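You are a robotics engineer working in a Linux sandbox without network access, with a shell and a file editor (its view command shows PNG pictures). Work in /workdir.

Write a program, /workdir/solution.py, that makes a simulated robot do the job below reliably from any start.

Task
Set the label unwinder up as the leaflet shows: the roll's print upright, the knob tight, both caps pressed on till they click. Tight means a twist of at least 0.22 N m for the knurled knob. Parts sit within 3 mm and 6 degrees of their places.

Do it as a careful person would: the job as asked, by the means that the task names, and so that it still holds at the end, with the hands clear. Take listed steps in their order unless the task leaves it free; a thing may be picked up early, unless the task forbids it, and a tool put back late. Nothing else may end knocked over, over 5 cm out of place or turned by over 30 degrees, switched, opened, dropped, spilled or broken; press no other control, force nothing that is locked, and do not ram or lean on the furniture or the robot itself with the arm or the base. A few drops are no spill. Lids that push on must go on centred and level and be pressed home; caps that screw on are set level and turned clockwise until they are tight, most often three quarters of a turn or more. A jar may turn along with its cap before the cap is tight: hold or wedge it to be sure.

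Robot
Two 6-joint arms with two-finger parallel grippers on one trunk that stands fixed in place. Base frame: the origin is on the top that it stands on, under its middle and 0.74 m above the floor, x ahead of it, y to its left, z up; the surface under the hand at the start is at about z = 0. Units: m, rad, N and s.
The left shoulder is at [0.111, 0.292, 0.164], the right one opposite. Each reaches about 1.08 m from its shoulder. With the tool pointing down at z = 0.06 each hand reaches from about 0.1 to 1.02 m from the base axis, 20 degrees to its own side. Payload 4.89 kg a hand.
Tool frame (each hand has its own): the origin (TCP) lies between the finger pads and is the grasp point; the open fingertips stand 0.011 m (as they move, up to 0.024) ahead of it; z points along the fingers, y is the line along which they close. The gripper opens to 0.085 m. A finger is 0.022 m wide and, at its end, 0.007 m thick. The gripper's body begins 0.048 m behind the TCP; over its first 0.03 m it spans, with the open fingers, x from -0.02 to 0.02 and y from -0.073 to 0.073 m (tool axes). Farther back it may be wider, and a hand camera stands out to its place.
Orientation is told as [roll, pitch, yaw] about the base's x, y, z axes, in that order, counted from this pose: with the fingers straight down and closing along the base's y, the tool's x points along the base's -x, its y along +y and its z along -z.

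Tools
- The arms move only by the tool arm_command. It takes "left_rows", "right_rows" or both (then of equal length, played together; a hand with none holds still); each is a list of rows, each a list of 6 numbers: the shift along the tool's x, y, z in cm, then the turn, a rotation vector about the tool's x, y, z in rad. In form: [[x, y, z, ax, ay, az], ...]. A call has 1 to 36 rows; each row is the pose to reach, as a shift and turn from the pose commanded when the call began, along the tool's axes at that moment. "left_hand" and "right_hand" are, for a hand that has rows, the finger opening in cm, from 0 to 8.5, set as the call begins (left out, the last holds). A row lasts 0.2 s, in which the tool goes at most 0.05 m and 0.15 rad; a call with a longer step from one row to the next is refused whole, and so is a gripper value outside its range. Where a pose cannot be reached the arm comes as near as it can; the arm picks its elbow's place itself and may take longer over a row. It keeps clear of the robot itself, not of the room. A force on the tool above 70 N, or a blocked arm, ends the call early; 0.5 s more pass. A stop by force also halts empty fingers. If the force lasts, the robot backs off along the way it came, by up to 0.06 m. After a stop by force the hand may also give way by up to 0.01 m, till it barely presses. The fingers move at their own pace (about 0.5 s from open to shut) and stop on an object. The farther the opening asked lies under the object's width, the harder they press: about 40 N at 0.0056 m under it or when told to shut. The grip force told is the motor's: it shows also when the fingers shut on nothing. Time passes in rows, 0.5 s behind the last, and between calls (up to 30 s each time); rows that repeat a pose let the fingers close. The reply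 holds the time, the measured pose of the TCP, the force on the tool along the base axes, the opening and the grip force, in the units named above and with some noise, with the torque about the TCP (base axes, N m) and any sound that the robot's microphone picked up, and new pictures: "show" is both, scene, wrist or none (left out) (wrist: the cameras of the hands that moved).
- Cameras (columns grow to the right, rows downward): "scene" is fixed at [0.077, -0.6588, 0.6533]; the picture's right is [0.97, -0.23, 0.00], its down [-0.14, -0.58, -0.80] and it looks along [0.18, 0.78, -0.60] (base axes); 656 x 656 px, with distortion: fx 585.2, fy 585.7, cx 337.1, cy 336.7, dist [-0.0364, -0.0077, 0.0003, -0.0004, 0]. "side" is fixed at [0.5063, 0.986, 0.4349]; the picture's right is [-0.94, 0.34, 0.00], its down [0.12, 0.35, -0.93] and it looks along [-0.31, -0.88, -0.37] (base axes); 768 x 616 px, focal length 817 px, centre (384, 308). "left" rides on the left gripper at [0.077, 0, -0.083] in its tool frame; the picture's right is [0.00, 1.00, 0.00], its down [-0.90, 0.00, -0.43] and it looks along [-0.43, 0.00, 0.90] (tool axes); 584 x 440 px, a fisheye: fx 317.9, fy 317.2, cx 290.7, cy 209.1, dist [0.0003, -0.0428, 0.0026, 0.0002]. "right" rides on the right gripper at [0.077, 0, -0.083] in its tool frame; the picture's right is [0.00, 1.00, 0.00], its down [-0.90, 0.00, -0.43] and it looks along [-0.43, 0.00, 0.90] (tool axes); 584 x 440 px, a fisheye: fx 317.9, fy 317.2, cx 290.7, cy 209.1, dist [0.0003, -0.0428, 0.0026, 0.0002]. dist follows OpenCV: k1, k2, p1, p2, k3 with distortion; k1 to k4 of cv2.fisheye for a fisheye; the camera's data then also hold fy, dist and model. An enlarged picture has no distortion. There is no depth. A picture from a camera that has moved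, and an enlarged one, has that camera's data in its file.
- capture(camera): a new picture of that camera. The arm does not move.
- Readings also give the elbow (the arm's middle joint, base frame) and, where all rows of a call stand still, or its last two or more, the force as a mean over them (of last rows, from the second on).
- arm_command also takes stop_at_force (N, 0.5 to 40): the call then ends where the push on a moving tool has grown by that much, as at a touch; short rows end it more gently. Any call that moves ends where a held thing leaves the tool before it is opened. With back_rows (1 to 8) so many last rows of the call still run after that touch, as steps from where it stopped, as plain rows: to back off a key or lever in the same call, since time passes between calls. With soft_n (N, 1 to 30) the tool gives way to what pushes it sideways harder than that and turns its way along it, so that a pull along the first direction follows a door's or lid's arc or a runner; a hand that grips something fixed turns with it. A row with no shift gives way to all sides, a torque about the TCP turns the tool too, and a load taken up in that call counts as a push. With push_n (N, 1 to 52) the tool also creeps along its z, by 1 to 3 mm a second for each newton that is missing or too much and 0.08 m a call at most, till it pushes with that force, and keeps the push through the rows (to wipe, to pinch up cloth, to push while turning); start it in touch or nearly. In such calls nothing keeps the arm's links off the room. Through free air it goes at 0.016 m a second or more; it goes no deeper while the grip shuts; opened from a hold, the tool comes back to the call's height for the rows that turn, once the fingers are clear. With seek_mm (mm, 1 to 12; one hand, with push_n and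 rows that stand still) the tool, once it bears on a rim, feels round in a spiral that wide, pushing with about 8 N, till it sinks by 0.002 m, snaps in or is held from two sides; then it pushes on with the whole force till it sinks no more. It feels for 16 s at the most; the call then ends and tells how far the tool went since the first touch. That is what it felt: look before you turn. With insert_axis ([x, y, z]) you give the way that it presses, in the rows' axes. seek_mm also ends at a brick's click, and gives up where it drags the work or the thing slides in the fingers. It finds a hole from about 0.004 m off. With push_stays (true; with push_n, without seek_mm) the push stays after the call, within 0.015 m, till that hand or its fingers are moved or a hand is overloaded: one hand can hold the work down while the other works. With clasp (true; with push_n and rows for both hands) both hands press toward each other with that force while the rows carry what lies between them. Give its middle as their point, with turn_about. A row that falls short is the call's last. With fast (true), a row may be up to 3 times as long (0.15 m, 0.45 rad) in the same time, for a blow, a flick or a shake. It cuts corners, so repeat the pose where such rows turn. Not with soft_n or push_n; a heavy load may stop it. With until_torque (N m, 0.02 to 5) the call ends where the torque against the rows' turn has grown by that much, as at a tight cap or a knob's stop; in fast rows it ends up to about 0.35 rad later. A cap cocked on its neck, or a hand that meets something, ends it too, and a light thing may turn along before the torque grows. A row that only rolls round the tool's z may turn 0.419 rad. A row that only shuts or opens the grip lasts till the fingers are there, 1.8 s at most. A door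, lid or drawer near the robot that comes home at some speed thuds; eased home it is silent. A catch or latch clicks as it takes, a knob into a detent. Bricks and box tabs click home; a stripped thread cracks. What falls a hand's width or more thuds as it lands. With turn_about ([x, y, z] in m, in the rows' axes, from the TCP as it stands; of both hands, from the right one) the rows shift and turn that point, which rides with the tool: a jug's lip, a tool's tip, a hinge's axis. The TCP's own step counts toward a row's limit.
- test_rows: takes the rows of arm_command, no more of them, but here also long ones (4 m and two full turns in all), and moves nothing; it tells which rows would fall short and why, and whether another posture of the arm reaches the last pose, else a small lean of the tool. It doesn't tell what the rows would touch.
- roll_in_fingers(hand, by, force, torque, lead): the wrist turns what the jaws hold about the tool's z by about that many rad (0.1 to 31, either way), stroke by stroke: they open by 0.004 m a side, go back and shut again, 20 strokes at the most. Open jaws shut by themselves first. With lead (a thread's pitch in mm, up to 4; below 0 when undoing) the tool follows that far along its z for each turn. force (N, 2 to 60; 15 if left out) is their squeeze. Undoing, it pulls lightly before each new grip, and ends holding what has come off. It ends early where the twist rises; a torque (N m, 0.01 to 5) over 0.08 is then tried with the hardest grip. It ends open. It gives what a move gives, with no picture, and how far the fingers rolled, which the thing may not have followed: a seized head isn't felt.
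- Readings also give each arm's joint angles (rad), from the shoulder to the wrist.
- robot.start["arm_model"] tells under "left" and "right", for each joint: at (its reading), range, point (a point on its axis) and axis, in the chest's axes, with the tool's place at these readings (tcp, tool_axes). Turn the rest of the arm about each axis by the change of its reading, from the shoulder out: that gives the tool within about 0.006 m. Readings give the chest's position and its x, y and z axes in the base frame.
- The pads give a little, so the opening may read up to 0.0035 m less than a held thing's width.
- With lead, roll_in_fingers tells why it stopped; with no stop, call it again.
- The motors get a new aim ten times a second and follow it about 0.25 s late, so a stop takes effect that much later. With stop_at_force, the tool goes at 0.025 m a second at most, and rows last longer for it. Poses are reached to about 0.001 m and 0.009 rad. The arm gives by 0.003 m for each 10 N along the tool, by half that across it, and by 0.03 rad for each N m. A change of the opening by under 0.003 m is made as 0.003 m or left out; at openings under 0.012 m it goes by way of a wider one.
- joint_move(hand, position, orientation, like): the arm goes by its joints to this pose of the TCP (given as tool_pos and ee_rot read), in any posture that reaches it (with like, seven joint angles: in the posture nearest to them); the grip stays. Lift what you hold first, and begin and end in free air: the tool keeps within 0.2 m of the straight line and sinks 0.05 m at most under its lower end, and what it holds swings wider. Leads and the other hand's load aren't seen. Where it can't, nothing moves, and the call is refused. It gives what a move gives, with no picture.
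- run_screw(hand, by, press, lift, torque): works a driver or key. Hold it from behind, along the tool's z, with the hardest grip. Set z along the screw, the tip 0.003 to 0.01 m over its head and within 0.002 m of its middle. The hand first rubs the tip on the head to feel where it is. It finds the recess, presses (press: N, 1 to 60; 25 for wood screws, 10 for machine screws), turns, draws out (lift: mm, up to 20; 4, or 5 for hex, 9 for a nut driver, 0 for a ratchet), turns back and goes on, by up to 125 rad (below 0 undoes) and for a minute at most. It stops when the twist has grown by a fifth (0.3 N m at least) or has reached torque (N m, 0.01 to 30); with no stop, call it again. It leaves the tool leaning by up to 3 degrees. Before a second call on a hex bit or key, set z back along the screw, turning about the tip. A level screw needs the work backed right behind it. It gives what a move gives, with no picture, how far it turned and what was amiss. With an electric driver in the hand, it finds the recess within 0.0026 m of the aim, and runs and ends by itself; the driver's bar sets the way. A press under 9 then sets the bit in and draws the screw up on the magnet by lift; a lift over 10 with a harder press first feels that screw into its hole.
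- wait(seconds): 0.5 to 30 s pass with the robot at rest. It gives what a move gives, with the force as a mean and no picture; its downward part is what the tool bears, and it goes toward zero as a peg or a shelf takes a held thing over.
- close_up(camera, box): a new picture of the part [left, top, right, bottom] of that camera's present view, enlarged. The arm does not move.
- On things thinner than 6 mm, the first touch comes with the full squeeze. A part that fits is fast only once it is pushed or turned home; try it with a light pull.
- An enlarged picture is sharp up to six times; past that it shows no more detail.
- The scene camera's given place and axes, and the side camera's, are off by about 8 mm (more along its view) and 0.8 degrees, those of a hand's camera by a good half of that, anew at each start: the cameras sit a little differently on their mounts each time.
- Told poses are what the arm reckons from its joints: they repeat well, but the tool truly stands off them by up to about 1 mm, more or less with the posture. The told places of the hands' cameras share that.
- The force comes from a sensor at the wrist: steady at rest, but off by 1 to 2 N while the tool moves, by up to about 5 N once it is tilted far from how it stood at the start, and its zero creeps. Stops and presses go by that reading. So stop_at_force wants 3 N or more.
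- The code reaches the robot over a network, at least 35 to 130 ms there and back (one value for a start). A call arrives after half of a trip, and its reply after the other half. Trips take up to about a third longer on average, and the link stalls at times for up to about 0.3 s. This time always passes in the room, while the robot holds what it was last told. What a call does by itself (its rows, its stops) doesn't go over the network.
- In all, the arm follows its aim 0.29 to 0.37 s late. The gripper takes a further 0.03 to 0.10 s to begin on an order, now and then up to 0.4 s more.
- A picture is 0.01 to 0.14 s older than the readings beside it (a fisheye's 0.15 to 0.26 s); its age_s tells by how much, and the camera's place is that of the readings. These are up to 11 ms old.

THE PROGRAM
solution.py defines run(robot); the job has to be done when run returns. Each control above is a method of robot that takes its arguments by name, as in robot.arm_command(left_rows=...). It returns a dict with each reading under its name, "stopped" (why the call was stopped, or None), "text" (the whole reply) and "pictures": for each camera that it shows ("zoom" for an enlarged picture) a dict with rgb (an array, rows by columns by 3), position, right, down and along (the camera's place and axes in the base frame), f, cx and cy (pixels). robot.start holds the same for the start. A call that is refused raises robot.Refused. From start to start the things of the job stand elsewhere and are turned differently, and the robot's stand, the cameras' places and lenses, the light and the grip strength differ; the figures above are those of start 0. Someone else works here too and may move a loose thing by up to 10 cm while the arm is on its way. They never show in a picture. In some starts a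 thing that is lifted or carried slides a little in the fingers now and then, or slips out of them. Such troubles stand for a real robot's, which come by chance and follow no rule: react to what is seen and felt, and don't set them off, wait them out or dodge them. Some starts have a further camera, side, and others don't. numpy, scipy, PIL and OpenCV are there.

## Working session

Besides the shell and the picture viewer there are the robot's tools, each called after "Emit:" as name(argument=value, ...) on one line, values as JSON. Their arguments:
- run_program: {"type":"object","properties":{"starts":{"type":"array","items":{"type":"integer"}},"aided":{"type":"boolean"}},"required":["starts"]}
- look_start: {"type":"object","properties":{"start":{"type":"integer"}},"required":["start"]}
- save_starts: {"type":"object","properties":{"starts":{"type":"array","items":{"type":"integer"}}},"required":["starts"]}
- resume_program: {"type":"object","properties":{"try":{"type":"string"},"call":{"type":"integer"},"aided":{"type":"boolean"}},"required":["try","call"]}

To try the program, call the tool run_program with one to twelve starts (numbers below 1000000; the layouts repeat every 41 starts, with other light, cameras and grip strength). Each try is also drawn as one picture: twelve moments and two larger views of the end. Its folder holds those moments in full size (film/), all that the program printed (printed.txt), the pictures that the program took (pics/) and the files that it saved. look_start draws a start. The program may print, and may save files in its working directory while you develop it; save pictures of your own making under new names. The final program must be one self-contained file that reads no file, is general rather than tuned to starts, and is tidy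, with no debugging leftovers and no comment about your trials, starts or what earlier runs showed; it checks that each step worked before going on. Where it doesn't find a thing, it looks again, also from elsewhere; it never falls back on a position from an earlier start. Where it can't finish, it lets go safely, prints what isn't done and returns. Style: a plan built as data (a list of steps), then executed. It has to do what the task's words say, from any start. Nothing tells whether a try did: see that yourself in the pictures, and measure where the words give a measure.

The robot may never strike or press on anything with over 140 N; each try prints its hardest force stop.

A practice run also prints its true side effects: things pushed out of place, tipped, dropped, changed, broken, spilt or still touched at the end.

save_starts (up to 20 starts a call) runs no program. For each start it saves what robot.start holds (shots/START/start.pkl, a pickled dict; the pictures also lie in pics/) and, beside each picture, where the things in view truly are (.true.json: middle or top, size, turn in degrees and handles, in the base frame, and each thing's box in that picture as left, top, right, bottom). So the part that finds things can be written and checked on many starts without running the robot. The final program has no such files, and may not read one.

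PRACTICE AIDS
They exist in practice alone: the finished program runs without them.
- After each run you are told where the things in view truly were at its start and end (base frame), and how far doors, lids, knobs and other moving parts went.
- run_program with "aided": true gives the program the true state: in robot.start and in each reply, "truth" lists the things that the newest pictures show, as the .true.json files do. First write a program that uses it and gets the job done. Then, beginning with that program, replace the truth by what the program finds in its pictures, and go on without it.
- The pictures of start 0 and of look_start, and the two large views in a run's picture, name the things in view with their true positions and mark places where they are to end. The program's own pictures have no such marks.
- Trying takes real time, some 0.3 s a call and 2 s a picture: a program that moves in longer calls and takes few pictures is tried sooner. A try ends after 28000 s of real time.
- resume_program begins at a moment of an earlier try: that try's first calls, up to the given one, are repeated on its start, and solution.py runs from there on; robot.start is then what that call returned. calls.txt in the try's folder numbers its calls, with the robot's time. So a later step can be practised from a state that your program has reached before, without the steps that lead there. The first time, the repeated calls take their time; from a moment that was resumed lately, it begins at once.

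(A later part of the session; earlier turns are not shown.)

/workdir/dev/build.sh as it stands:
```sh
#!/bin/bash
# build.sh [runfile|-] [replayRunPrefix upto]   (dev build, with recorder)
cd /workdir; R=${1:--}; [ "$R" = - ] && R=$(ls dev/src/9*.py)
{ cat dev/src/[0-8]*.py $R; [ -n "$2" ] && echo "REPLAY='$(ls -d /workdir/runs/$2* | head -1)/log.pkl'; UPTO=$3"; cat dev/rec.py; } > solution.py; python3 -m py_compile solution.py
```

```bash
cd /workdir/dev; cat src/50_hand.py
```

```text
# ---------------------------------------------------------------- handling parts

HOVER = 0.085               # how high the hand stands over a part while it looks at it
SLACK = 0.02                # how much wider than a part the fingers open
SQUEEZE = 0.008             # how much narrower than a part they are told to shut
MOST_LEAN = (-0.7, 0.87)    # from the one to the other, a held part turns by a right angle
LEANS = (0.0, 0.15, -0.15, 0.3, -0.3, 0.5, -0.5, *MOST_LEAN)
SLIDES = [(x, 0, -z) for x in np.arange(-0.009, 0.01, 0.003) for z in np.arange(0, 0.021, 0.0025)]


@dataclass
class Hold:
    """How a part sits in the fingers: its foot in the hand's axes, and its tilt against the hand's lean."""
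    part: Part
    foot: np.ndarray
    tilt: float
    origin: np.ndarray          # the placing that it was taken from
    sight: "Hold" = None        # the same as the hand's camera makes it out
    met: float = 0.0            # the share of its edges that the camera made out at first

    @classmethod
    def of(cls, part, place, pose):
        return cls(part, (place[:3] - pose[:3]) @ hand_axes(pose) * [1, 0, 1], wrap(place[4] - pose[4]), place)

    def place_at(self, pose):
        return np.array([*(pose[:3] + hand_axes(pose) @ self.foot), 0, wrap(pose[4] + self.tilt), pose[3]])

    def pose_for(self, arm, place):
        """The pose that brings the part to that placing."""
        pose = arm.pose_at(place[:3], place[5], wrap(place[4] - self.tilt))
        return shifted(pose, -hand_axes(pose) @ self.foot)

    def rests(self):
        """The tilts at which the hand can leave the part on the table, with the tilts that it then settles to."""
        kind = self.part.kind
        for rest in sorted({way * tilt for tilt in kind.rests for way in (1, -1)}, key=abs):
            tilt = np.clip(wrap(rest - self.tilt), *MOST_LEAN) + self.tilt
            if abs(wrap(tilt - rest)) < (1.0 if kind.flanged else 0.25):
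                yield tilt, rest

    def sighted(self, view, pose, slides=((0, 0, 0),)):
        """How the view shows the part to sit, after about one of these slides, and the share of edges met."""
        kind = self.part.kind
        starts = [self.place_at(shifted(pose, hand_axes(pose) @ slide)) for slide in slides]
        tilt = 0.002 if kind is PEEL_PLATE else 0.01        # seen edge-on, a tilt hardly shows
        place, met = best_fit(kind.shape, view, starts, [0.001, 0.001, 0.001, 0.03, tilt, 0.03], 0.002)
        return Hold.of(self.part, place, pose), met

    @property
    def balls(self):
        return np.array([[*placed(self.place_at(np.zeros(5)), ball[:3]) * [-1, 1, -1], ball[3]]
                         for ball in self.part.kind.balls])


@dataclass
class Step:
    """A step of the leaflet: a part goes onto its seat, from its foot at the mouth's height down to home."""
    part: Part
    seat: tuple
    mouth: float
    home: float
    fasten: object
    lean: float                 # how far the hand may lean for it

    def place(self, arm):
        length, thickness = self.part.kind.span
        return placing(*placed(arm.plate, [*self.seat, self.home]), arm.plate[5] + np.pi / 2 * (length > thickness))


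def finger_depth(slope):
    """How far the corners of a fingertip at that slope lie under the middle of its grip."""
    return 0.008 * np.cos(slope) + 0.011 * abs(np.sin(slope))


def grip_pose(arm, kind, place, lean):
    """The pose that takes the part at that placing, with the fingers clear of its foot and of the table."""
    askew = wrap(place[4] - lean)
    rise = kind.tips + finger_depth(askew)
    point = placed(place, (rise if abs(askew) < 0.55 else min(rise, 0.7 * kind.height)) * UP)
    thickness = np.ptp(kind.heights(place))
    point[2] = max(point[2], kind.lowest(place) + min(0.002, thickness - 0.0037) + finger_depth(lean))
    return backed_off(arm.pose_at(point, place[5], lean), fingertip(kind.width) - 0.008)


def hovering(pose, share=1.0):
    """The pose drawn back along its fingers till it is clear of the parts."""
    return backed_off(pose, share * HOVER / np.cos(pose[4]))


def roominess(arm, poses, kind, ignore=()):
    """How much room each gripping pose has round its way in, less a little for a turned wrist."""
    ways = np.array([hovering(pose, share) for pose in poses for share in (0, 0.5, 1)])
    gaps = arm.clearance(ways, kind.width + SLACK, ignore=ignore, alone=True).reshape(-1, 3).min(1)
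    return np.minimum(gaps, 0.03) - 0.001 * np.abs(ways[::3, 3] - arm.easy_yaw(poses[0]))


def holds(arm):
    return arm.read("grasp_force") > 8 and arm.opening > 0.0015


def draw_back(arm, opening):
    """Opens the fingers and brings them up over the parts."""
    arm.grip(opening)
    back = backed_off(arm.pose, 0.04)
    arm.move(back, shifted(back, max(0.01, 0.15 - back[2]) * UP))


def measure(view, kind, place, reach):
    """Where the view shows the part on its support; None if it isn't within about reach (m) of that placing."""
    if kind is PEEL_PLATE:
        shifts = np.outer(np.linspace(-2, 2, 7), [reach, 0, 0])
    else:
        shifts = [[0, 0, 0], *reach * heading(np.arange(4) * np.pi / 2)]
    turn = 0 if kind.round and abs(np.sin(place[4])) < 0.5 else 20 * reach
    starts = [place + [*turn_z(place[5]) @ shift, 0, 0, 0] for shift in shifts]
    place, met = best_fit(kind.shape, view, starts, [reach, reach, 0, 0, 0, turn], reach)
    print("   measure", place[[0,1,5]], round(met,2))  #DBG
    return place if met > 0.35 and not (kind is ROLL and print_reversed([view], place)) else None


class Fitter:
    """Fetches parts and brings them to their seats."""

    def __init__(self, scene):
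        self.scene, self.rig = scene, scene.rig
        self.tried = []         # the gripping poses tried since a part last came into the fingers

    def staleness(self, poses):
        """How often each gripping pose, or one like it, has been tried already."""
        apart = np.array(poses)[:, None] - np.reshape(self.tried, (-1, 5))
        return np.sum((norm(apart[..., :3]) < 0.012) & (np.abs(apart[..., 3]) < 0.6) & (np.abs(apart[..., 4]) < 0.1), 1)

    def seat_pose(self, arm, hold, step):
        """The roomiest pose that holds the part at home on its seat: its room and itself."""
        poses = [hold.pose_for(arm, place) for place in hold.part.kind.retold(step.place(arm))]
        rooms = roominess(arm, poses, hold.part.kind, [step.seat])
        return rooms.max(), poses[rooms.argmax()]

    def stages(self, arm, hold, step):
        """How often the part, so held, has to be put down before a hand brings it to its seat."""
        if abs(hold.tilt) < step.lean and self.seat_pose(arm, hold, step)[0] > 0.003:
            return 0
        return min((1 + round(abs(rest) / (np.pi / 2)) for _, rest in hold.rests()), default=np.inf)

    def grasps(self, step, place, leans=LEANS, room=0.003, under=None):
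        """Ways to take the part from that placing, the best first: (stages, arm, placing with the hand's yaw, pose)."""
        part, options = step.part, []
        told = part.kind.retold(place)
        for arm, lean, way in itertools.product(self.scene.arms, leans, (True, False)):
            askews = wrap(np.array([place[4] for place in told]) - lean)
            places = list(itertools.compress(told, ((askews > 0) == way) & (np.abs(askews) < part.kind.most_askew)))
            if not places:
                continue
            poses = [grip_pose(arm, part.kind, place, lean) for place in places]
            rooms = roominess(arm, poses, part.kind, [part.name, under])
            costs = 0.1 * np.abs(np.array(places)[:, 3]) + 0.12 * self.staleness(poses) - rooms
            best = np.argmin(costs + (rooms < -0.003))
            if rooms[best] >= -0.003:
                stages = self.stages(arm, Hold.of(part, places[best], poses[best]), step) + (rooms[best] < room)
                cost = costs[best] + 0.2 * stages + 0.08 * abs(lean) + 0.012 * arm.resting
                options.append((cost, stages, arm, places[best], poses[best]))
        return [grasp for cost, *grasp in sorted(options, key=lambda option: option[0]) if cost < np.inf]

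    def hover(self, step, place, under=None):
        """Brings an open hand over the part; gives the arm, the placing with the hand's yaw and the gripping pose."""
        for stages, arm, place, pose in self.grasps(step, place, under=under):
            arm.grip(step.part.kind.width + SLACK)
            with contextlib.suppress(NoWay):
                arm.go(hovering(pose), onward=[pose])
                self.tried.append(pose)
                print(step.part.name, arm.name, pose, place[3:], "stages", stages)  #DBG
                return arm, place, pose
        raise Trouble(f"no hand gets at the {step.part.name}")

    def close_in(self, arm, kind, place, lean):
        """Puts the hovering fingers round a part; gives its placing as seen from there, or None."""
        place = measure(arm.look(kind.shape, place, 0.008), kind, place, 0.004)
        if place is None:
            return None
        pose = grip_pose(arm, kind, place, lean)
        arm.move(hovering(pose))
        if not arm.probe(pose, 5) and norm(arm.pose[:3] - pose[:3]) < 0.003:
            place = measure(arm.look(kind.shape, place, 0.006), kind, place, 0.002)
            if place is not None:
                return place
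        arm.move(hovering(pose))
        return None

    def straddle(self, step):
        """Puts open fingers round the part, wherever it is by now; gives the arm and the part's placing."""
        part = step.part
        for _ in range(5):
            if part.place is None:
                self.scene.locate(part)
            expected = part.place
            arm, place, pose = self.hover(step, expected)
            if part.disturbed or part in self.scene.update([arm.snap()]):
                if norm(part.place[:2] - expected[:2]) > 0.012:
                    continue
                place = self.close_in(arm, part.kind, part.kind.retold_like(part.place, place), pose[4])
                if place is not None:
                    return arm, place
            self.scene.put(part, None)
        raise Trouble(f"the fingers do not get round the {part.name}")

    def pick(self, step):
        """Takes the part and lifts it; gives the arm that holds it."""
        arm, place = self.straddle(step)
        part, kind = step.part, step.part.kind
        arm.grip(kind.width - SQUEEZE)
        print("   closed", arm.opening, arm.read("grasp_force"))  #DBG
        if not holds(arm) or abs(arm.opening - kind.width) > 0.004:
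            raise Trouble(f"the {part.name} did not come into the fingers")
        place = Hold.of(part, place, arm.pose).place_at(arm.pose)
        view = arm.look(kind.shape, place, 0.012)
        gripped = measure(view, kind, place, 0.002)
        hold = arm.hold = Hold.of(part, place if gripped is None else gripped, arm.pose)
        hold.sight, hold.met = hold.sighted(view, arm.pose)
        part.loose = False
        self.scene.put(part, None)
        self.tried.clear()
        arm.move(shifted(arm.pose, 0.012 * UP), hovering(arm.pose))
        return arm

    def check_hold(self, arm):
        """Makes sure that the part is in the fingers, and notes how it sits there by now."""
        hold, kind = arm.hold, arm.hold.part.kind
        if not holds(arm):
            raise Trouble(f"the {hold.part.name} is no longer in the fingers")
        view = arm.look(kind.shape, hold.place_at(arm.pose), 0.012)
        sight, met = hold.sight.sighted(view, arm.pose)
        if met < 0.75 * hold.met:
            slid, met_if_slid = hold.sight.sighted(view, arm.pose, SLIDES)
            if met_if_slid > met + 0.1:
                sight, met = slid, met_if_slid
        moved = apparent_shift(kind.shape, view, hold.sight.place_at(arm.pose), sight.place_at(arm.pose))
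        print("   hold", ((sight.foot - hold.sight.foot) * 1000).round(1), round((sight.tilt - hold.sight.tilt) * 57, 1), round(moved * 1000, 1), np.round([hold.met, met], 2), "SLID" if moved > 0.001 and met > 0.6 * hold.met else "")  #DBG
        if moved > 0.001 and met > 0.6 * hold.met:
            hold.foot = hold.foot + sight.foot - hold.sight.foot
            hold.tilt, hold.sight = wrap(hold.tilt + sight.tilt - hold.sight.tilt), sight

    def free_spots(self, kind, near):
        """Points of bare table with room for such a part, the nearest first."""
        spots = np.array([[x, self.scene.plate[1] + y, 0] for x in np.arange(0.12, 0.5, 0.03)
                          for y in np.arange(-0.3, 0.301, 0.03)])
        balls = np.insert(spots + 0.005 * UP, 3, max(kind.radius, kind.height / 2), axis=1)[:, None]
        spots = spots[self.rig.room.gap(balls) > 0.025]
        return spots[np.argsort(norm(spots - near))]

    def resting_places(self, arm, step, stages):
        """Placings in which the hand can leave its part, so that it then takes fewer stages than these."""
        hold, kind = arm.hold, step.part.kind
        for (tilt, rest), spot in itertools.product(hold.rests(), self.free_spots(kind, arm.pose[:3])):
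            places = [kind.resting(spot, tilt, yaw) for yaw in YAWS]
            rooms = roominess(arm, [hold.pose_for(arm, place) for place in places], kind)
            roomiest, lying = np.argsort(-rooms), abs(np.sin(rest)) > 0.5
            for index in roomiest[:12:3] if lying else roomiest[:1]:
                if rooms[index] > 0.008:
                    onward = self.grasps(step, kind.resting(spot, rest, YAWS[index]), (0.0, *MOST_LEAN), 0.012)
                    if onward and onward[0][0] < stages:
                        yield places[index]
        if not kind.rests:
            yield hold.origin

    def set_down(self, arm, step, stages):
        """Leaves the held part on the table, at a place from which it takes fewer stages to its seat."""
        hold, part = arm.hold, step.part
        for place in itertools.islice(self.resting_places(arm, step, stages), 12):
            try:
                arm.go(hovering(hold.pose_for(arm, place)), onward=[hold.pose_for(arm, place)])
            except NoWay:
                continue
            self.scene.update([arm.snap()])
            if part.kind.rests and self.rig.room.gap(np.array([[[*place[:2], 0.005, part.kind.radius]]]))[0] < 0.015:
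                continue
            self.check_hold(arm)
            pose = hold.pose_for(arm, place)
            pose[2] = max(pose[2], (fingertip(part.kind.width) - 0.008) * np.cos(pose[4]) + finger_depth(pose[4]))
            if not arm.probe(shifted(pose, 0.02 * UP), 5):
                arm.probe(shifted(pose, -0.005 * UP), 5)
            print("   set down", place, (arm.pose - pose)[2])  #DBG
            if arm.pose[2] - pose[2] > 0.006:
                self.rig.room.add("unknown", place, [(0, 0, 0.02, 0.05)])
                raise Trouble(f"something is in the way under the {part.name}")
            self.let_go(arm)
            part.loose = True
            self.scene.put(part, None if part.disturbed else place)
            return
        raise Trouble(f"there is no room to put the {part.name} down")

    def fetch(self, step):
        """Gets the part into a hand that can bring it to its seat; gives that arm."""
        for _ in range(6):
            arm = next((arm for arm in self.scene.arms if arm.hold), None) or self.pick(step)
            stages = self.stages(arm, arm.hold, step)
            if stages == 0:
                return arm
            self.set_down(arm, step, stages)
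        raise Trouble(f"no hand brings the {step.part.name} to its seat")

    def present(self, arm, step):
        """Carries the held part to just over its seat's mouth."""
        hold = arm.hold
        _, home = self.seat_pose(arm, hold, step)
        arm.go(shifted(home, (max(step.mouth + 0.02, TRAVEL_FLOOR + 0.005) - step.home) * UP), onward=[home])
        self.check_hold(arm)
        if abs(hold.tilt) > step.lean + 0.05:
            raise Trouble(f"the {step.part.name} has turned in the fingers")
        arm.move(hold.pose_for(arm, placing(*placed(arm.plate, [*step.seat, step.mouth + 0.008]), home[3])))

    def let_go(self, arm):
        """Opens the fingers and draws them clear."""
        part = arm.hold.part
        part.last_at = part.kind.middle(arm.hold.place_at(arm.pose))[:2]
        arm.hold = None
        draw_back(arm, part.kind.width + 0.014)

    def seen_at_seat(self, arm, step):
        """The part's placing on its seat as that arm's camera shows it, or None."""
        kind, home = step.part.kind, step.place(arm)
        starts = [home + [0, 0, rise, 0, 0, 0] for rise in np.arange(0, 0.01, 0.003)]
        shape = replace(kind.shape, sunk=SLOT_TOP - step.home) if step.seat == SLOT else kind.shape
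        view = arm.look(shape, starts[1], 0.012)
        fits = [best_fit(shape, view, [start], [0.001, 0.001, 0.003, 0.02, 0.02, 0], 0.002) for start in starts]
        place, met = max(fits, key=lambda entry: entry[1] - 25 * abs(entry[0][2] - step.home))
        print("   at seat", ((place - home) * 1000).round(1), round(met, 2))  #DBG
        return place if met > 0.3 and norm(place[:2] - home[:2]) < kind.sight_error else None

    def confirm(self, arm, step):
        """Checks by sight that the part sits at home, and notes it there."""
        place = self.seen_at_seat(arm, step)
        if place is None or abs(place[2] - step.home) > step.part.kind.sight_error:
            raise Trouble(f"the {step.part.name} does not show at its seat")
        self.rig.room.add(step.seat, step.place(arm), step.part.kind.body)

    def withdraw(self):
        """Brings the hands up and clear; gives the arm that still holds a part, if one does."""
        for arm in self.scene.arms:
            if arm.hold and holds(arm):
                lowest = arm.hold.part.kind.lowest(arm.hold.place_at(arm.pose))
                arm.move(shifted(arm.pose, max(SPINDLE_TOP + 0.02 - lowest, 0) * UP))
                return arm
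            with contextlib.suppress(Trouble):
                if arm.hold:
                    self.let_go(arm)
                elif arm.pose[2] < 0.14:
                    draw_back(arm, arm.opening + 0.014)
        return None

    def recover(self, step):
        """Makes a fresh start possible after a mishap; gives an arm over the part's seat if the part is there."""
        part, arm = step.part, self.withdraw()
        part.disturbed = True
        if arm:
            if part.kind.rests:
                self.set_down(arm, step, max(self.stages(arm, arm.hold, step), 1))
            return None
        home = step.place(self.scene.arms[0])
        if not part.loose and norm(part.last_at - home[:2]) < 0.06:
            arm, _, _ = self.hover(step, home, step.seat)
            if self.seen_at_seat(arm, step) is not None:
                return arm
        part.loose = True
        self.scene.put(part, None)
        return None
```

```bash
cd /workdir/dev; cat src/60_steps.py src/90_run.py; cat rec.py
```

```text
# ---------------------------------------------------------------- fastening
# Each begins with the part held just over its seat, or with an open hand over the part on its seat.

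THREAD_PITCH = 1.25         # mm
KNOB_TORQUE = 0.33          # N m, well over the 0.22 that counts as tight


def short_of(arm, height):
    """How far the held part's foot is above that height."""
    return arm.hold.place_at(arm.pose)[2] - height


def clicked(arm):
    sounds = [sound for sound in arm.rig.sounds if sound in ("snap", "pop")]
    return sounds[-1:] == ["snap"]


def lower(fitter, arm, height, slack, force):
    """Lowers the held part till it bears within slack of that height, feeling for the way in if need be."""
    for _ in range(3):
        touched = arm.probe(shifted(arm.pose, -(short_of(arm, height) + 0.004) * UP), force)
        touched = touched or arm.read("contact_force")[2] > 0.7 * force
        print("   lower", touched, round(short_of(arm, height) * 1000, 1), arm.rig.reply.get("heard"))  #DBG
        if clicked(arm):
            return
        if not holds(arm) or not touched or short_of(arm, height) > slack:
            fitter.check_hold(arm)
        if short_of(arm, height) < -0.0035:
            break
        if touched and short_of(arm, height) < slack:
            return
        if touched:
            slack = max(slack, 0.004)
            arm.command([arm.pose] * 3, push_n=force + 2, seek_mm=4, insert_axis=(-UP @ arm.axes).tolist())
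            print("   SEEK", round(short_of(arm, height) * 1000, 1), arm.rig.reply["stopped"])  #DBG
    raise Trouble(f"the {arm.hold.part.name} does not go on")


def slide_on(fitter, arm, step):
    if arm.hold:
        lower(fitter, arm, step.home, 0.0018, 8)
        fitter.let_go(arm)


def press_on(fitter, arm, step):
    """Presses a cap on till it clicks: in the fingers, and if that is not enough, from above."""
    if arm.hold:
        lower(fitter, arm, step.home, 0.005, 14)
        fitter.let_go(arm)
    if clicked(arm):
        return
    top = step.place(arm)[:3] + step.part.kind.height * UP
    pose = backed_off(np.r_[top, arm.pose[3:]], fingertip(0))
    arm.grip(0)
    arm.move(shifted(pose, 0.02 * UP))
    arm.probe(shifted(pose, -0.015 * UP), 32)
    print("   TOP PRESS", (arm.pose - pose)[2], arm.read("contact_force"), arm.rig.sounds)  #DBG
    arm.move(shifted(pose, 0.05 * UP))
    arm.grip(step.part.kind.width + SLACK)
    if not clicked(arm):
        raise Trouble(f"the {step.part.name} does not click")


def take_on_seat(fitter, arm, step):
    """Brings the hovering fingers round a part that is on its seat already."""
    place = fitter.seen_at_seat(arm, step)
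    if place is None:
        raise Trouble(f"the {step.part.name} does not show at its seat")
    place = placing(*step.place(arm)[:2], place[2], arm.pose[3])
    if arm.probe(grip_pose(arm, step.part.kind, place, 0), 5):
        raise Trouble(f"the fingers do not get round the {step.part.name}")
    arm.hold = Hold.of(step.part, place, arm.pose)


def run_down(arm, step):
    """Rolls the knob down its thread till it binds; gives how far short of home its turns have left it."""
    to_go = short_of(arm, step.home)
    home = shifted(arm.pose, -to_go * UP)
    for _ in range(6):
        reply = arm.rig.call("roll_in_fingers", hand=arm.name, by=28, force=20, torque=KNOB_TORQUE, lead=THREAD_PITCH)
        to_go = max(to_go - reply["fingers rolled"] / (2 * np.pi) * THREAD_PITCH / 1000, 0)
        print("   roll", reply["fingers rolled"], reply["stopped"], round(to_go * 1000, 1), round(short_of(arm, step.home) * 1000, 1))  #DBG
        arm.move(np.r_[home[:3] + to_go * UP, arm.pose[3], home[4]])
        if reply["stopped"]:
            break
    return to_go


def screw_on(fitter, arm, step):
    """Sets the knob on its thread, turns it till it is tight, and tries it with a last twist."""
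    if arm.hold:
        lower(fitter, arm, step.mouth - 0.003, 0.0018, 5)
    else:
        take_on_seat(fitter, arm, step)
    to_go = run_down(arm, step)
    arm.grip(step.part.kind.width - SQUEEZE)
    before = arm.pose
    twisted = arm.command([before - [0, 0, 0, 0.02 * row, 0] for row in range(1, 11)], until_torque=0.9 * KNOB_TORQUE)
    print("   twist", twisted["stopped"], (arm.pose - before)[3], arm.read("wrist_torque"))  #DBG
    tight = "torque" in (twisted["stopped"] or "")
    if tight and to_go > 0.004:
        arm.rig.call("roll_in_fingers", hand=arm.name, by=-28, force=20, lead=-THREAD_PITCH)
        raise Trouble(f"the {step.part.name} sat askew on its thread")
    fitter.let_go(arm)
    if not tight:
        raise Trouble(f"the {step.part.name} does not come tight")


# ---------------------------------------------------------------- the job

PLAN = [
    # part, its kind, its seat, its foot's height at the seat's mouth and at home, how it goes on, most lean
    ("hub flange", HUB, SPINDLE, SPINDLE_TOP, COLLAR_TOP, slide_on, 0.35),
    ("label roll", ROLL, SPINDLE, SPINDLE_TOP, 0.019, slide_on, 0.35),
    ("cover flange", COVER, SPINDLE, SPINDLE_TOP, 0.066, slide_on, 0.35),
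    ("knob", KNOB, SPINDLE, SPINDLE_TOP, 0.084, screw_on, 0.04),
    ("white roller", WHITE_ROLLER, WHITE_PIN, PIN_TOP, COLLAR_TOP, slide_on, 0.35),
    ("blue roller", BLUE_ROLLER, BLUE_PIN, PIN_TOP, COLLAR_TOP, slide_on, 0.35),
    ("white roller's cap", CAP, WHITE_PIN, PIN_TOP, 0.0665, press_on, 0.2),
    ("blue roller's cap", CAP, BLUE_PIN, PIN_TOP, 0.0665, press_on, 0.2),
    ("peel plate", PEEL_PLATE, SLOT, SLOT_TOP, PLATE_TOP, slide_on, 0.95),
]
ATTEMPTS = 6


def carry_out(fitter, step):
    """Does one step, and goes about it afresh after a mishap."""
    fitter.rig.sounds.clear()
    for attempt in range(ATTEMPTS):
        try:
            arm = fitter.recover(step) if attempt else None
            if arm is None:
                arm = fitter.fetch(step)
                fitter.present(arm, step)
            step.fasten(fitter, arm, step)
            fitter.confirm(arm, step)
            return
        except Trouble as trouble:
            print(f"Mishap: {trouble}.")
            if "not to be seen" in str(trouble): break  #DBG
    with contextlib.suppress(Trouble):
        arm = fitter.withdraw()
        if arm:
            fitter.set_down(arm, step, np.inf)
    raise Trouble(f"the {step.part.name} could not be fitted")


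def run(robot):
    rig = Rig(robot)
    steps = [Step(Part(name, kind), *rest) for name, kind, *rest in PLAN]
    scene = Scene(rig, [step.part for step in steps])
    fitter = Fitter(scene)
    try:
        scene.survey()
        while steps:
            carry_out(fitter, steps[0])
            steps.pop(0)
        print("The label unwinder is set up.")
    except Trouble as trouble:
        print(f"Stopped: {trouble}. Not done: {', '.join(step.part.name for step in steps)}.")
    for arm in rig.arms:
        with contextlib.suppress(Trouble):
            arm.retire()

# ---- dev only
import pickle, os, time, traceback, builtins
np.set_printoptions(suppress=True, linewidth=200, precision=4)
def _pack(r):
    r = dict(r)
    if r.get("pictures"):
        r["pictures"] = {k: {**v, "rgb": cv2.imencode(".png", np.asarray(v["rgb"]), [16, 1])[1]} for k, v in r["pictures"].items()}
    return r
def _unpack(r):
    r = dict(r)
    if r.get("pictures"):
        r["pictures"] = {k: {**v, "rgb": cv2.imdecode(v["rgb"], 1)} for k, v in r["pictures"].items()}
    return r
class _Done(BaseException): pass
class _Rec:
    def __init__(self, robot, replay=None, upto=None):
        self.robot, self.Refused = robot, (robot.Refused if robot else type("Refused", (Exception,), {}))
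        self.old = pickle.load(open(replay, "rb")) if replay else None
        self.upto = (upto if upto is not None else len(self.old) - 1) if replay else 0
        self.start = _unpack(self.old[0][2]) if replay else robot.start
        self.log = [("start", {}, _pack(self.start))]
    def __getattr__(self, name):
        def call(**kw):
            n = len(self.log)
            if n <= self.upto:
                oname, okw, r = self.old[n]
                if oname != name:
                    print("REPLAY MISMATCH", n, oname, name); raise _Done()
                self.log.append(self.old[n])
                if isinstance(r, str): raise self.Refused(r)
                return _unpack(r)
            if self.robot is None: raise _Done()
            try: r = getattr(self.robot, name)(**kw)
            except self.Refused as e:
                self.log.append((name, kw, str(e))); raise
            self.log.append((name, kw, _pack(r)))
            return r
        return call
_run = run
def run(robot, replay=globals().get("REPLAY"), upto=globals().get("UPTO")):
    global _rec, print
    _rec = _Rec(robot, replay, upto)
    def print(*a):
        s = f"[{len(_rec.log)-1}] " + " ".join(str(x) for x in a)
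        if robot is None: builtins.print(s); return
        with open("dbg.txt", "a") as f: f.write(s + "\n")
        if len(_rec.log) > _rec.upto and (globals().get("LOUD") or any(w in s for w in ("Mishap", "Stopped", "set up", "SEEK", "TOP PRESS", "STUDY"))): builtins.print(s[:110])
    try: _run(_rec)
    except _Done: pass
    except Exception: builtins.print(traceback.format_exc()[-1500:])
    finally:
        if robot is not None: pickle.dump(_rec.log, open("log.pkl", "wb"))
```

```bash
cd /workdir/dev; ./build.sh; grep -c "" ../solution.py; grep -n "near_tail\|STAGE\|staged" ../solution.py | head; ls /workdir/runs | tail -5
```

```text
1820
029_start125
030_start120
030_start121
030_start124
030_start125
```

Emit:
run_program(starts=[126,127,128,129,130,131,132,133,134,135], aided=true)

```text
start 126: the program ran to its end; ended at 608 s after 260 calls; force stops 0; side effects: none; picture: runs/031_start126/film.png
truly, at the start (base frame, m): hub flange middle [0.114, 0.272, 0.025], turned 178.0 degrees; basil label roll middle [0.199, 0.145, 0.023], turned -116.0 degrees; cover flange middle [0.331, 0.222, 0.009], turned -96.0 degrees; guide roller middle [0.272, -0.151, 0.025], turned 51.0 degrees; guide roller middle [0.313, -0.284, 0.025], turned -3.0 degrees; peel plate middle [0.398, -0.215, 0.036], turned -69.0 degrees; knurled knob middle [0.287, 0.421, 0.009], turned -72.0 degrees; retaining cap middle [0.215, -0.258, 0.008], turned -23.0 degrees; retaining cap middle [0.208, -0.106, 0.008], turned -122.0 degrees; leaflet middle [0.611, 0.127, 0.133], turned -93.0 degrees; plate stand middle [0.398, -0.215, 0.008], turned -69.0 degrees
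truly, at the end (base frame, m): hub flange middle [0.335, 0.07, 0.041], turned 163.0 degrees; basil label roll middle [0.335, 0.07, 0.042], turned -117.0 degrees; cover flange middle [0.335, 0.07, 0.075], turned -96.0 degrees; guide roller middle [0.375, -0.024, 0.041], turned -68.0 degrees; guide roller middle [0.3, -0.055, 0.041], turned 58.0 degrees; peel plate middle [0.335, -0.107, 0.04], turned 0.0 degrees; knurled knob middle [0.335, 0.07, 0.092], turned 84.0 degrees; retaining cap middle [0.375, -0.025, 0.075], turned 7.0 degrees; retaining cap middle [0.3, -0.055, 0.075], turned -122.0 degrees
[256] The label unwinder is set up.

start 127: the program ran to its end; ended at 671 s after 297 calls; force stops 0; side effects: none; picture: runs/031_start127/film.png
truly, at the start (base frame, m): hub flange middle [0.205, 0.367, 0.025], turned 165.0 degrees; basil label roll middle [0.185, 0.523, 0.023], turned 22.0 degrees; cover flange middle [0.438, 0.365, 0.009], turned -99.0 degrees; guide roller middle [0.377, -0.059, 0.025], turned 9.0 degrees; guide roller middle [0.203, 0.14, 0.025], turned 90.0 degrees; peel plate middle [0.446, -0.046, 0.036], turned -121.0 degrees; knurled knob middle [0.318, 0.452, 0.009], turned -11.0 degrees; retaining cap middle [0.54, -0.084, 0.008], turned 30.0 degrees; retaining cap middle [0.366, -0.11, 0.008], turned -101.0 degrees; plate stand middle [0.446, -0.046, 0.008], turned -121.0 degrees; leaflet middle [0.625, 0.239, 0.133], turned -90.0 degrees; thick roller middle [0.31, -0.242, 0.03], turned -90.0 degrees
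truly, at the end (base frame, m): hub flange middle [0.336, 0.22, 0.041], turned 179.0 degrees; basil label roll middle [0.336, 0.22, 0.042], turned -173.0 degrees; cover flange middle [0.335, 0.22, 0.075], turned -128.0 degrees; guide roller middle [0.376, 0.125, 0.041], turned -65.0 degrees; guide roller middle [0.3, 0.094, 0.041], turned 30.0 degrees; peel plate middle [0.335, 0.043, 0.04], turned 180.0 degrees; knurled knob middle [0.335, 0.22, 0.092], turned -87.0 degrees; retaining cap middle [0.375, 0.125, 0.075], turned 30.0 degrees; retaining cap middle [0.3, 0.095, 0.075], turned -115.0 degrees
[248] Mishap: the left arm was stopped on its way: stopped in row 6 (left hand): the held thing left the tool;
[274]    STUDY peel plate 4 [ 0.4452 -0.0462  0.0361] [ 0.0123 -0.0028  1.025 ] 0.68
[293] The label unwinder is set up.

start 128: the program ran to its end; ended at 604 s after 265 calls; force stops 0; side effects: none; picture: runs/031_start128/film.png
truly, at the start (base frame, m): hub flange middle [0.085, 0.164, 0.025], turned 69.0 degrees; basil label roll middle [0.469, 0.421, 0.023], turned -81.0 degrees; cover flange middle [0.275, 0.233, 0.009], turned -173.0 degrees; guide roller middle [0.328, -0.202, 0.025], turned 152.0 degrees; guide roller middle [0.204, -0.235, 0.025], turned 76.0 degrees; peel plate middle [0.409, -0.187, 0.036], turned -72.0 degrees; knurled knob middle [0.431, -0.031, 0.009], turned 136.0 degrees; retaining cap middle [0.286, -0.27, 0.008], turned -81.0 degrees; retaining cap middle [0.148, -0.025, 0.008], turned -130.0 degrees; leaflet middle [0.58, 0.123, 0.133], turned -89.0 degrees; plate stand middle [0.409, -0.187, 0.008], turned -72.0 degrees; thumb nut middle [0.385, -0.465, 0.009], turned -90.0 degrees
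truly, at the end (base frame, m): hub flange middle [0.285, 0.069, 0.041], turned 55.0 degrees; basil label roll middle [0.285, 0.069, 0.042], turned -80.0 degrees; cover flange middle [0.285, 0.069, 0.075], turned -173.0 degrees; guide roller middle [0.325, -0.025, 0.041], turned 137.0 degrees; guide roller middle [0.25, -0.055, 0.041], turned 90.0 degrees; peel plate middle [0.285, -0.107, 0.04], turned 0.0 degrees; knurled knob middle [0.285, 0.07, 0.092], turned 125.0 degrees; retaining cap middle [0.25, -0.055, 0.075], turned -82.0 degrees; retaining cap middle [0.325, -0.025, 0.075], turned -26.0 degrees
[261] The label unwinder is set up.

start 129: the program ran to its end; ended at 616 s after 262 calls; force stops 0; side effects: none; picture: runs/031_start129/film.png
truly, at the start (base frame, m): hub flange middle [0.141, -0.074, 0.025], turned -52.0 degrees; basil label roll middle [0.113, 0.151, 0.023], turned -137.0 degrees; cover flange middle [0.282, 0.227, 0.009], turned -68.0 degrees; guide roller middle [0.395, 0.082, 0.025], turned 151.0 degrees; guide roller middle [0.18, 0.049, 0.025], turned -22.0 degrees; peel plate middle [0.288, -0.193, 0.036], turned -106.0 degrees; knurled knob middle [0.388, 0.227, 0.009], turned -121.0 degrees; retaining cap middle [0.187, -0.196, 0.008], turned -56.0 degrees; retaining cap middle [0.423, -0.062, 0.008], turned 11.0 degrees; leaflet middle [0.565, 0.084, 0.133], turned -86.0 degrees; plate stand middle [0.288, -0.193, 0.008], turned -106.0 degrees
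truly, at the end (base frame, m): hub flange middle [0.285, 0.07, 0.041], turned -96.0 degrees; basil label roll middle [0.284, 0.069, 0.042], turned -152.0 degrees; cover flange middle [0.285, 0.07, 0.075], turned -68.0 degrees; guide roller middle [0.324, -0.025, 0.041], turned -59.0 degrees; guide roller middle [0.25, -0.056, 0.041], turned 54.0 degrees; peel plate middle [0.285, -0.107, 0.04], turned 0.0 degrees; knurled knob middle [0.285, 0.07, 0.092], turned -146.0 degrees; retaining cap middle [0.325, -0.025, 0.075], turned -40.0 degrees; retaining cap middle [0.25, -0.055, 0.075], turned 27.0 degrees
[258] The label unwinder is set up.

start 130: the program ran to its end; ended at 670 s after 292 calls; force stops 0; side effects: none; picture: runs/031_start130/film.png
truly, at the start (base frame, m): hub flange middle [0.142, 0.149, 0.025], turned 124.0 degrees; basil label roll middle [0.465, 0.335, 0.023], turned 92.0 degrees; cover flange middle [0.454, 0.138, 0.009], turned -170.0 degrees; guide roller middle [0.136, 0.039, 0.025], turned 34.0 degrees; guide roller middle [0.081, -0.215, 0.025], turned -108.0 degrees; peel plate middle [0.291, -0.216, 0.036], turned -128.0 degrees; knurled knob middle [0.294, 0.351, 0.009], turned -127.0 degrees; retaining cap middle [0.213, 0.006, 0.008], turned -127.0 degrees; retaining cap middle [0.485, 0.025, 0.008], turned 73.0 degrees; leaflet middle [0.624, 0.085, 0.133], turned -90.0 degrees
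truly, at the end (base frame, m): hub flange middle [0.335, 0.12, 0.041], turned 109.0 degrees; basil label roll middle [0.335, 0.121, 0.042], turned 90.0 degrees; cover flange middle [0.335, 0.121, 0.075], turned -110.0 degrees; guide roller middle [0.375, 0.025, 0.041], turned -180.0 degrees; guide roller middle [0.3, -0.006, 0.041], turned -139.0 degrees; peel plate middle [0.335, -0.057, 0.04], turned 0.0 degrees; knurled knob middle [0.335, 0.12, 0.092], turned 178.0 degrees; retaining cap middle [0.3, -0.005, 0.075], turned -147.0 degrees; retaining cap middle [0.375, 0.025, 0.075], turned 58.0 degrees
[194]    STUDY white roller 4 [ 0.1401 -0.207   0.0252] [-0.0018 -0.0004  0.0096] 0.76
[288] The label unwinder is set up.

start 131: the program ran to its end; ended at 1392 s after 628 calls; force stops 0; side effects: none; picture: runs/031_start131/film.png
truly, at the start (base frame, m): hub flange middle [0.184, 0.615, 0.025], turned -120.0 degrees; basil label roll middle [0.126, 0.755, 0.023], turned 0.0 degrees; cover flange middle [0.195, 0.426, 0.009], turned 170.0 degrees; guide roller middle [0.115, 0.281, 0.025], turned 150.0 degrees; guide roller middle [0.22, 0.227, 0.025], turned 82.0 degrees; peel plate middle [0.312, 0.183, 0.036], turned -76.0 degrees; knurled knob middle [0.414, 0.794, 0.009], turned 167.0 degrees; retaining cap middle [0.447, 0.429, 0.008], turned 73.0 degrees; retaining cap middle [0.444, 0.301, 0.008], turned 166.0 degrees; thick roller middle [0.31, 0.058, 0.03], turned -90.0 degrees; thinnest roller middle [0.31, 0.0, 0.03], turned -90.0 degrees; thickest roller middle [0.31, -0.058, 0.03], turned -90.0 degrees; thumb nut middle [0.435, -0.015, 0.009], turned -90.0 degrees; roller rack middle [0.31, -0.03, 0.017],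 turned -90.0 degrees; thin roller middle [0.31, -0.116, 0.03], turned -90.0 degrees; thumb nut middle [0.435, -0.095, 0.009], turned -90.0 degrees
truly, at the end (base frame, m): hub flange middle [0.335, 0.52, 0.041], turned 82.0 degrees; basil label roll middle [0.335, 0.52, 0.042], turned -53.0 degrees; cover flange middle [0.335, 0.52, 0.075], turned 115.0 degrees; guide roller middle [0.375, 0.425, 0.041], turned -135.0 degrees; guide roller middle [0.3, 0.395, 0.041], turned -174.0 degrees; peel plate middle [0.336, 0.343, 0.04], turned -180.0 degrees; knurled knob middle [0.335, 0.52, 0.092], turned 126.0 degrees; retaining cap middle [0.3, 0.395, 0.075], turned 59.0 degrees; retaining cap middle [0.375, 0.425, 0.075], turned 151.0 degrees
[90] Mishap: the left arm was stopped on its way: stopped in row 9 (left hand): the held thing left the tool; 
[120]    STUDY hub flange 4 [0.3612 0.5836 0.0493] [-0.2118  2.3169  2.9387] 0.6
[162]    STUDY hub flange 4 [0.2403 0.6682 0.0018] [ 0.0003 -0.0013  0.0552] 0.64
[208]    STUDY label roll 4 [ 0.4309 -0.0224  0.03  ] [0.011  1.7014 1.6717] 0.1
[263]    STUDY label roll 4 [ 0.4362 -0.0179  0.0371] [0.0075 1.6265 3.5523] 0.1
[277]    STUDY label roll 4 [ 0.4344 -0.0159  0.0365] [0.0055 1.6248 4.5502] 0.11
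[295]    STUDY label roll 4 [0.1254 0.755  0.0232] [-0.001  -0.0022  2.3948] 0.78
[364]    STUDY cover flange 4 [0.1984 0.427  0.0019] [-0.0528  0.3266  0.0142] 0.16
[421]    STUDY cover flange 4 [0.1952 0.4266 0.002 ] [-0.009  -0.0061  4.9902] 0.65
[431] Mishap: the right arm finds no clear way.
[465]    STUDY cover flange 4 [0.1495 0.1568 0.0019] [ 0.007  -0.0013  3.9503] 0.66
[623] The label unwinder is set up.

start 132: the program ran to its end; ended at 557 s after 254 calls; force stops 0; side effects: none; picture: runs/031_start132/film.png
truly, at the start (base frame, m): hub flange middle [0.413, 0.434, 0.025], turned -21.0 degrees; basil label roll middle [0.208, 0.304, 0.023], turned -114.0 degrees; cover flange middle [0.384, 0.277, 0.009], turned -106.0 degrees; guide roller middle [0.209, 0.067, 0.025], turned -135.0 degrees; guide roller middle [0.31, -0.141, 0.025], turned -69.0 degrees; peel plate middle [0.469, -0.162, 0.036], turned -98.0 degrees; knurled knob middle [0.29, 0.41, 0.009], turned 102.0 degrees; retaining cap middle [0.364, -0.237, 0.008], turned 21.0 degrees; retaining cap middle [0.4, -0.13, 0.008], turned 160.0 degrees; leaflet middle [0.618, 0.078, 0.133], turned -88.0 degrees; plate stand middle [0.469, -0.162, 0.008], turned -98.0 degrees
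truly, at the end (base frame, m): hub flange middle [0.335, 0.121, 0.041], turned -20.0 degrees; basil label roll middle [0.336, 0.121, 0.042], turned -128.0 degrees; cover flange middle [0.335, 0.12, 0.075], turned -106.0 degrees; guide roller middle [0.375, 0.025, 0.041], turned 136.0 degrees; guide roller middle [0.301, -0.005, 0.041], turned -25.0 degrees; peel plate middle [0.335, -0.057, 0.04], turned -180.0 degrees; knurled knob middle [0.335, 0.12, 0.092], turned 63.0 degrees; retaining cap middle [0.375, 0.025, 0.075], turned 82.0 degrees; retaining cap middle [0.3, -0.005, 0.075], turned -110.0 degrees
[250] The label unwinder is set up.

start 133: the program ran to its end; ended at 820 s after 380 calls; force stops 0; side effects: none; picture: runs/031_start133/film.png
truly, at the start (base frame, m): hub flange middle [0.133, -0.09, 0.025], turned 102.0 degrees; basil label roll middle [0.163, 0.196, 0.023], turned -91.0 degrees; cover flange middle [0.363, 0.282, 0.009], turned -146.0 degrees; guide roller middle [0.407, -0.163, 0.025], turned -16.0 degrees; guide roller middle [0.103, -0.187, 0.025], turned 52.0 degrees; peel plate middle [0.333, -0.204, 0.036], turned -101.0 degrees; knurled knob middle [0.202, 0.395, 0.009], turned -155.0 degrees; retaining cap middle [0.195, -0.188, 0.008], turned -155.0 degrees; retaining cap middle [0.411, 0.056, 0.008], turned -100.0 degrees; leaflet middle [0.556, 0.051, 0.133], turned -90.0 degrees
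truly, at the end (base frame, m): hub flange middle [0.285, 0.07, 0.041], turned 69.0 degrees; basil label roll middle [0.284, 0.07, 0.042], turned -106.0 degrees; cover flange middle [0.285, 0.07, 0.075], turned -149.0 degrees; guide roller middle [0.325, -0.025, 0.041], turned 104.0 degrees; guide roller middle [0.25, -0.056, 0.041], turned 67.0 degrees; peel plate middle [0.285, -0.107, 0.04], turned 0.0 degrees; knurled knob middle [0.285, 0.07, 0.092], turned 118.0 degrees; retaining cap middle [0.325, -0.025, 0.075], turned -141.0 degrees; retaining cap middle [0.25, -0.055, 0.075], turned -86.0 degrees
[160]    STUDY knob 4 [0.2025 0.3951 0.0093] [-0.0305 -0.0023  0.2611] 0.77
[213]    STUDY knob 4 [0.2101 0.3046 0.0089] [0.0148 0.0149 4.1792] 0.77
[332] Mishap: the left arm was stopped on its way: stopped in row 7 (left hand): the held thing left the tool;
[358]    STUDY peel plate 4 [ 0.3342 -0.2143  0.0363] [ 0.134  -0.0008  1.3805] 0.75
[376] The label unwinder is set up.

start 134: the program ran to its end; ended at 646 s after 287 calls; force stops 0; side effects: none; picture: runs/031_start134/film.png
truly, at the start (base frame, m): hub flange middle [0.147, 0.258, 0.025], turned 147.0 degrees; basil label roll middle [0.337, 0.221, 0.023], turned -105.0 degrees; cover flange middle [0.403, 0.361, 0.009], turned 164.0 degrees; guide roller middle [0.043, -0.077, 0.025], turned 172.0 degrees; guide roller middle [0.129, -0.069, 0.025], turned 32.0 degrees; peel plate middle [0.376, -0.189, 0.036], turned -119.0 degrees; knurled knob middle [0.262, 0.361, 0.009], turned -130.0 degrees; retaining cap middle [0.412, -0.083, 0.008], turned -51.0 degrees; retaining cap middle [0.279, -0.18, 0.008], turned -140.0 degrees; leaflet middle [0.56, 0.067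, 0.133], turned -88.0 degrees; plate stand middle [0.376, -0.189, 0.008], turned -119.0 degrees
truly, at the end (base frame, m): hub flange middle [0.285, 0.07, 0.041], turned 132.0 degrees; basil label roll middle [0.285, 0.07, 0.042], turned -134.0 degrees; cover flange middle [0.284, 0.07, 0.075], turned 165.0 degrees; guide roller middle [0.325, -0.025, 0.041], turned 51.0 degrees; guide roller middle [0.25, -0.055, 0.041], turned 107.0 degrees; peel plate middle [0.285, -0.107, 0.04], turned 180.0 degrees; knurled knob middle [0.285, 0.07, 0.092], turned -170.0 degrees; retaining cap middle [0.325, -0.025, 0.075], turned -5.0 degrees; retaining cap middle [0.25, -0.055, 0.075], turned 177.0 degrees
[124]    STUDY label roll 4 [0.2797 0.297  0.0231] [ 0.0021 -0.0041 -0.5124] 0.87
[283] The label unwinder is set up.

start 135: the program ran to its end; ended at 737 s after 335 calls; force stops 0; side effects: none; picture: runs/031_start135/film.png
truly, at the start (base frame, m): hub flange middle [0.243, 0.264, 0.025], turned -82.0 degrees; basil label roll middle [0.067, 0.17, 0.023], turned -30.0 degrees; cover flange middle [0.298, 0.414, 0.009], turned -166.0 degrees; guide roller middle [0.181, -0.062, 0.025], turned -1.0 degrees; guide roller middle [0.202, -0.257, 0.025], turned -169.0 degrees; peel plate middle [0.412, -0.263, 0.036], turned -78.0 degrees; knurled knob middle [0.096, 0.075, 0.009], turned -77.0 degrees; retaining cap middle [0.077, 0.001, 0.008], turned 104.0 degrees; retaining cap middle [0.231, -0.202, 0.008], turned 12.0 degrees; leaflet middle [0.528, 0.034, 0.133], turned -79.0 degrees; plate stand middle [0.412, -0.263, 0.008], turned -78.0 degrees
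truly, at the end (base frame, m): hub flange middle [0.286, 0.07, 0.041], turned -97.0 degrees; basil label roll middle [0.286, 0.07, 0.042], turned -60.0 degrees; cover flange middle [0.286, 0.07, 0.075], turned 179.0 degrees; guide roller middle [0.326, -0.025, 0.041], turned -46.0 degrees; guide roller middle [0.25, -0.056, 0.041], turned -124.0 degrees; peel plate middle [0.285, -0.107, 0.04], turned 0.0 degrees; knurled knob middle [0.285, 0.07, 0.092], turned 116.0 degrees; retaining cap middle [0.325, -0.025, 0.075], turned -99.0 degrees; retaining cap middle [0.25, -0.055, 0.075], turned 28.0 degrees
[251]    STUDY blue roller's cap 4 [0.0769 0.0014 0.0083] [0.0033 0.0002 0.2722] 0.71
[294]    STUDY blue roller's cap 4 [0.1507 0.005  0.008 ] [-0.0011  0.0032  4.7011] 0.81
[331] The label unwinder is set up.
```

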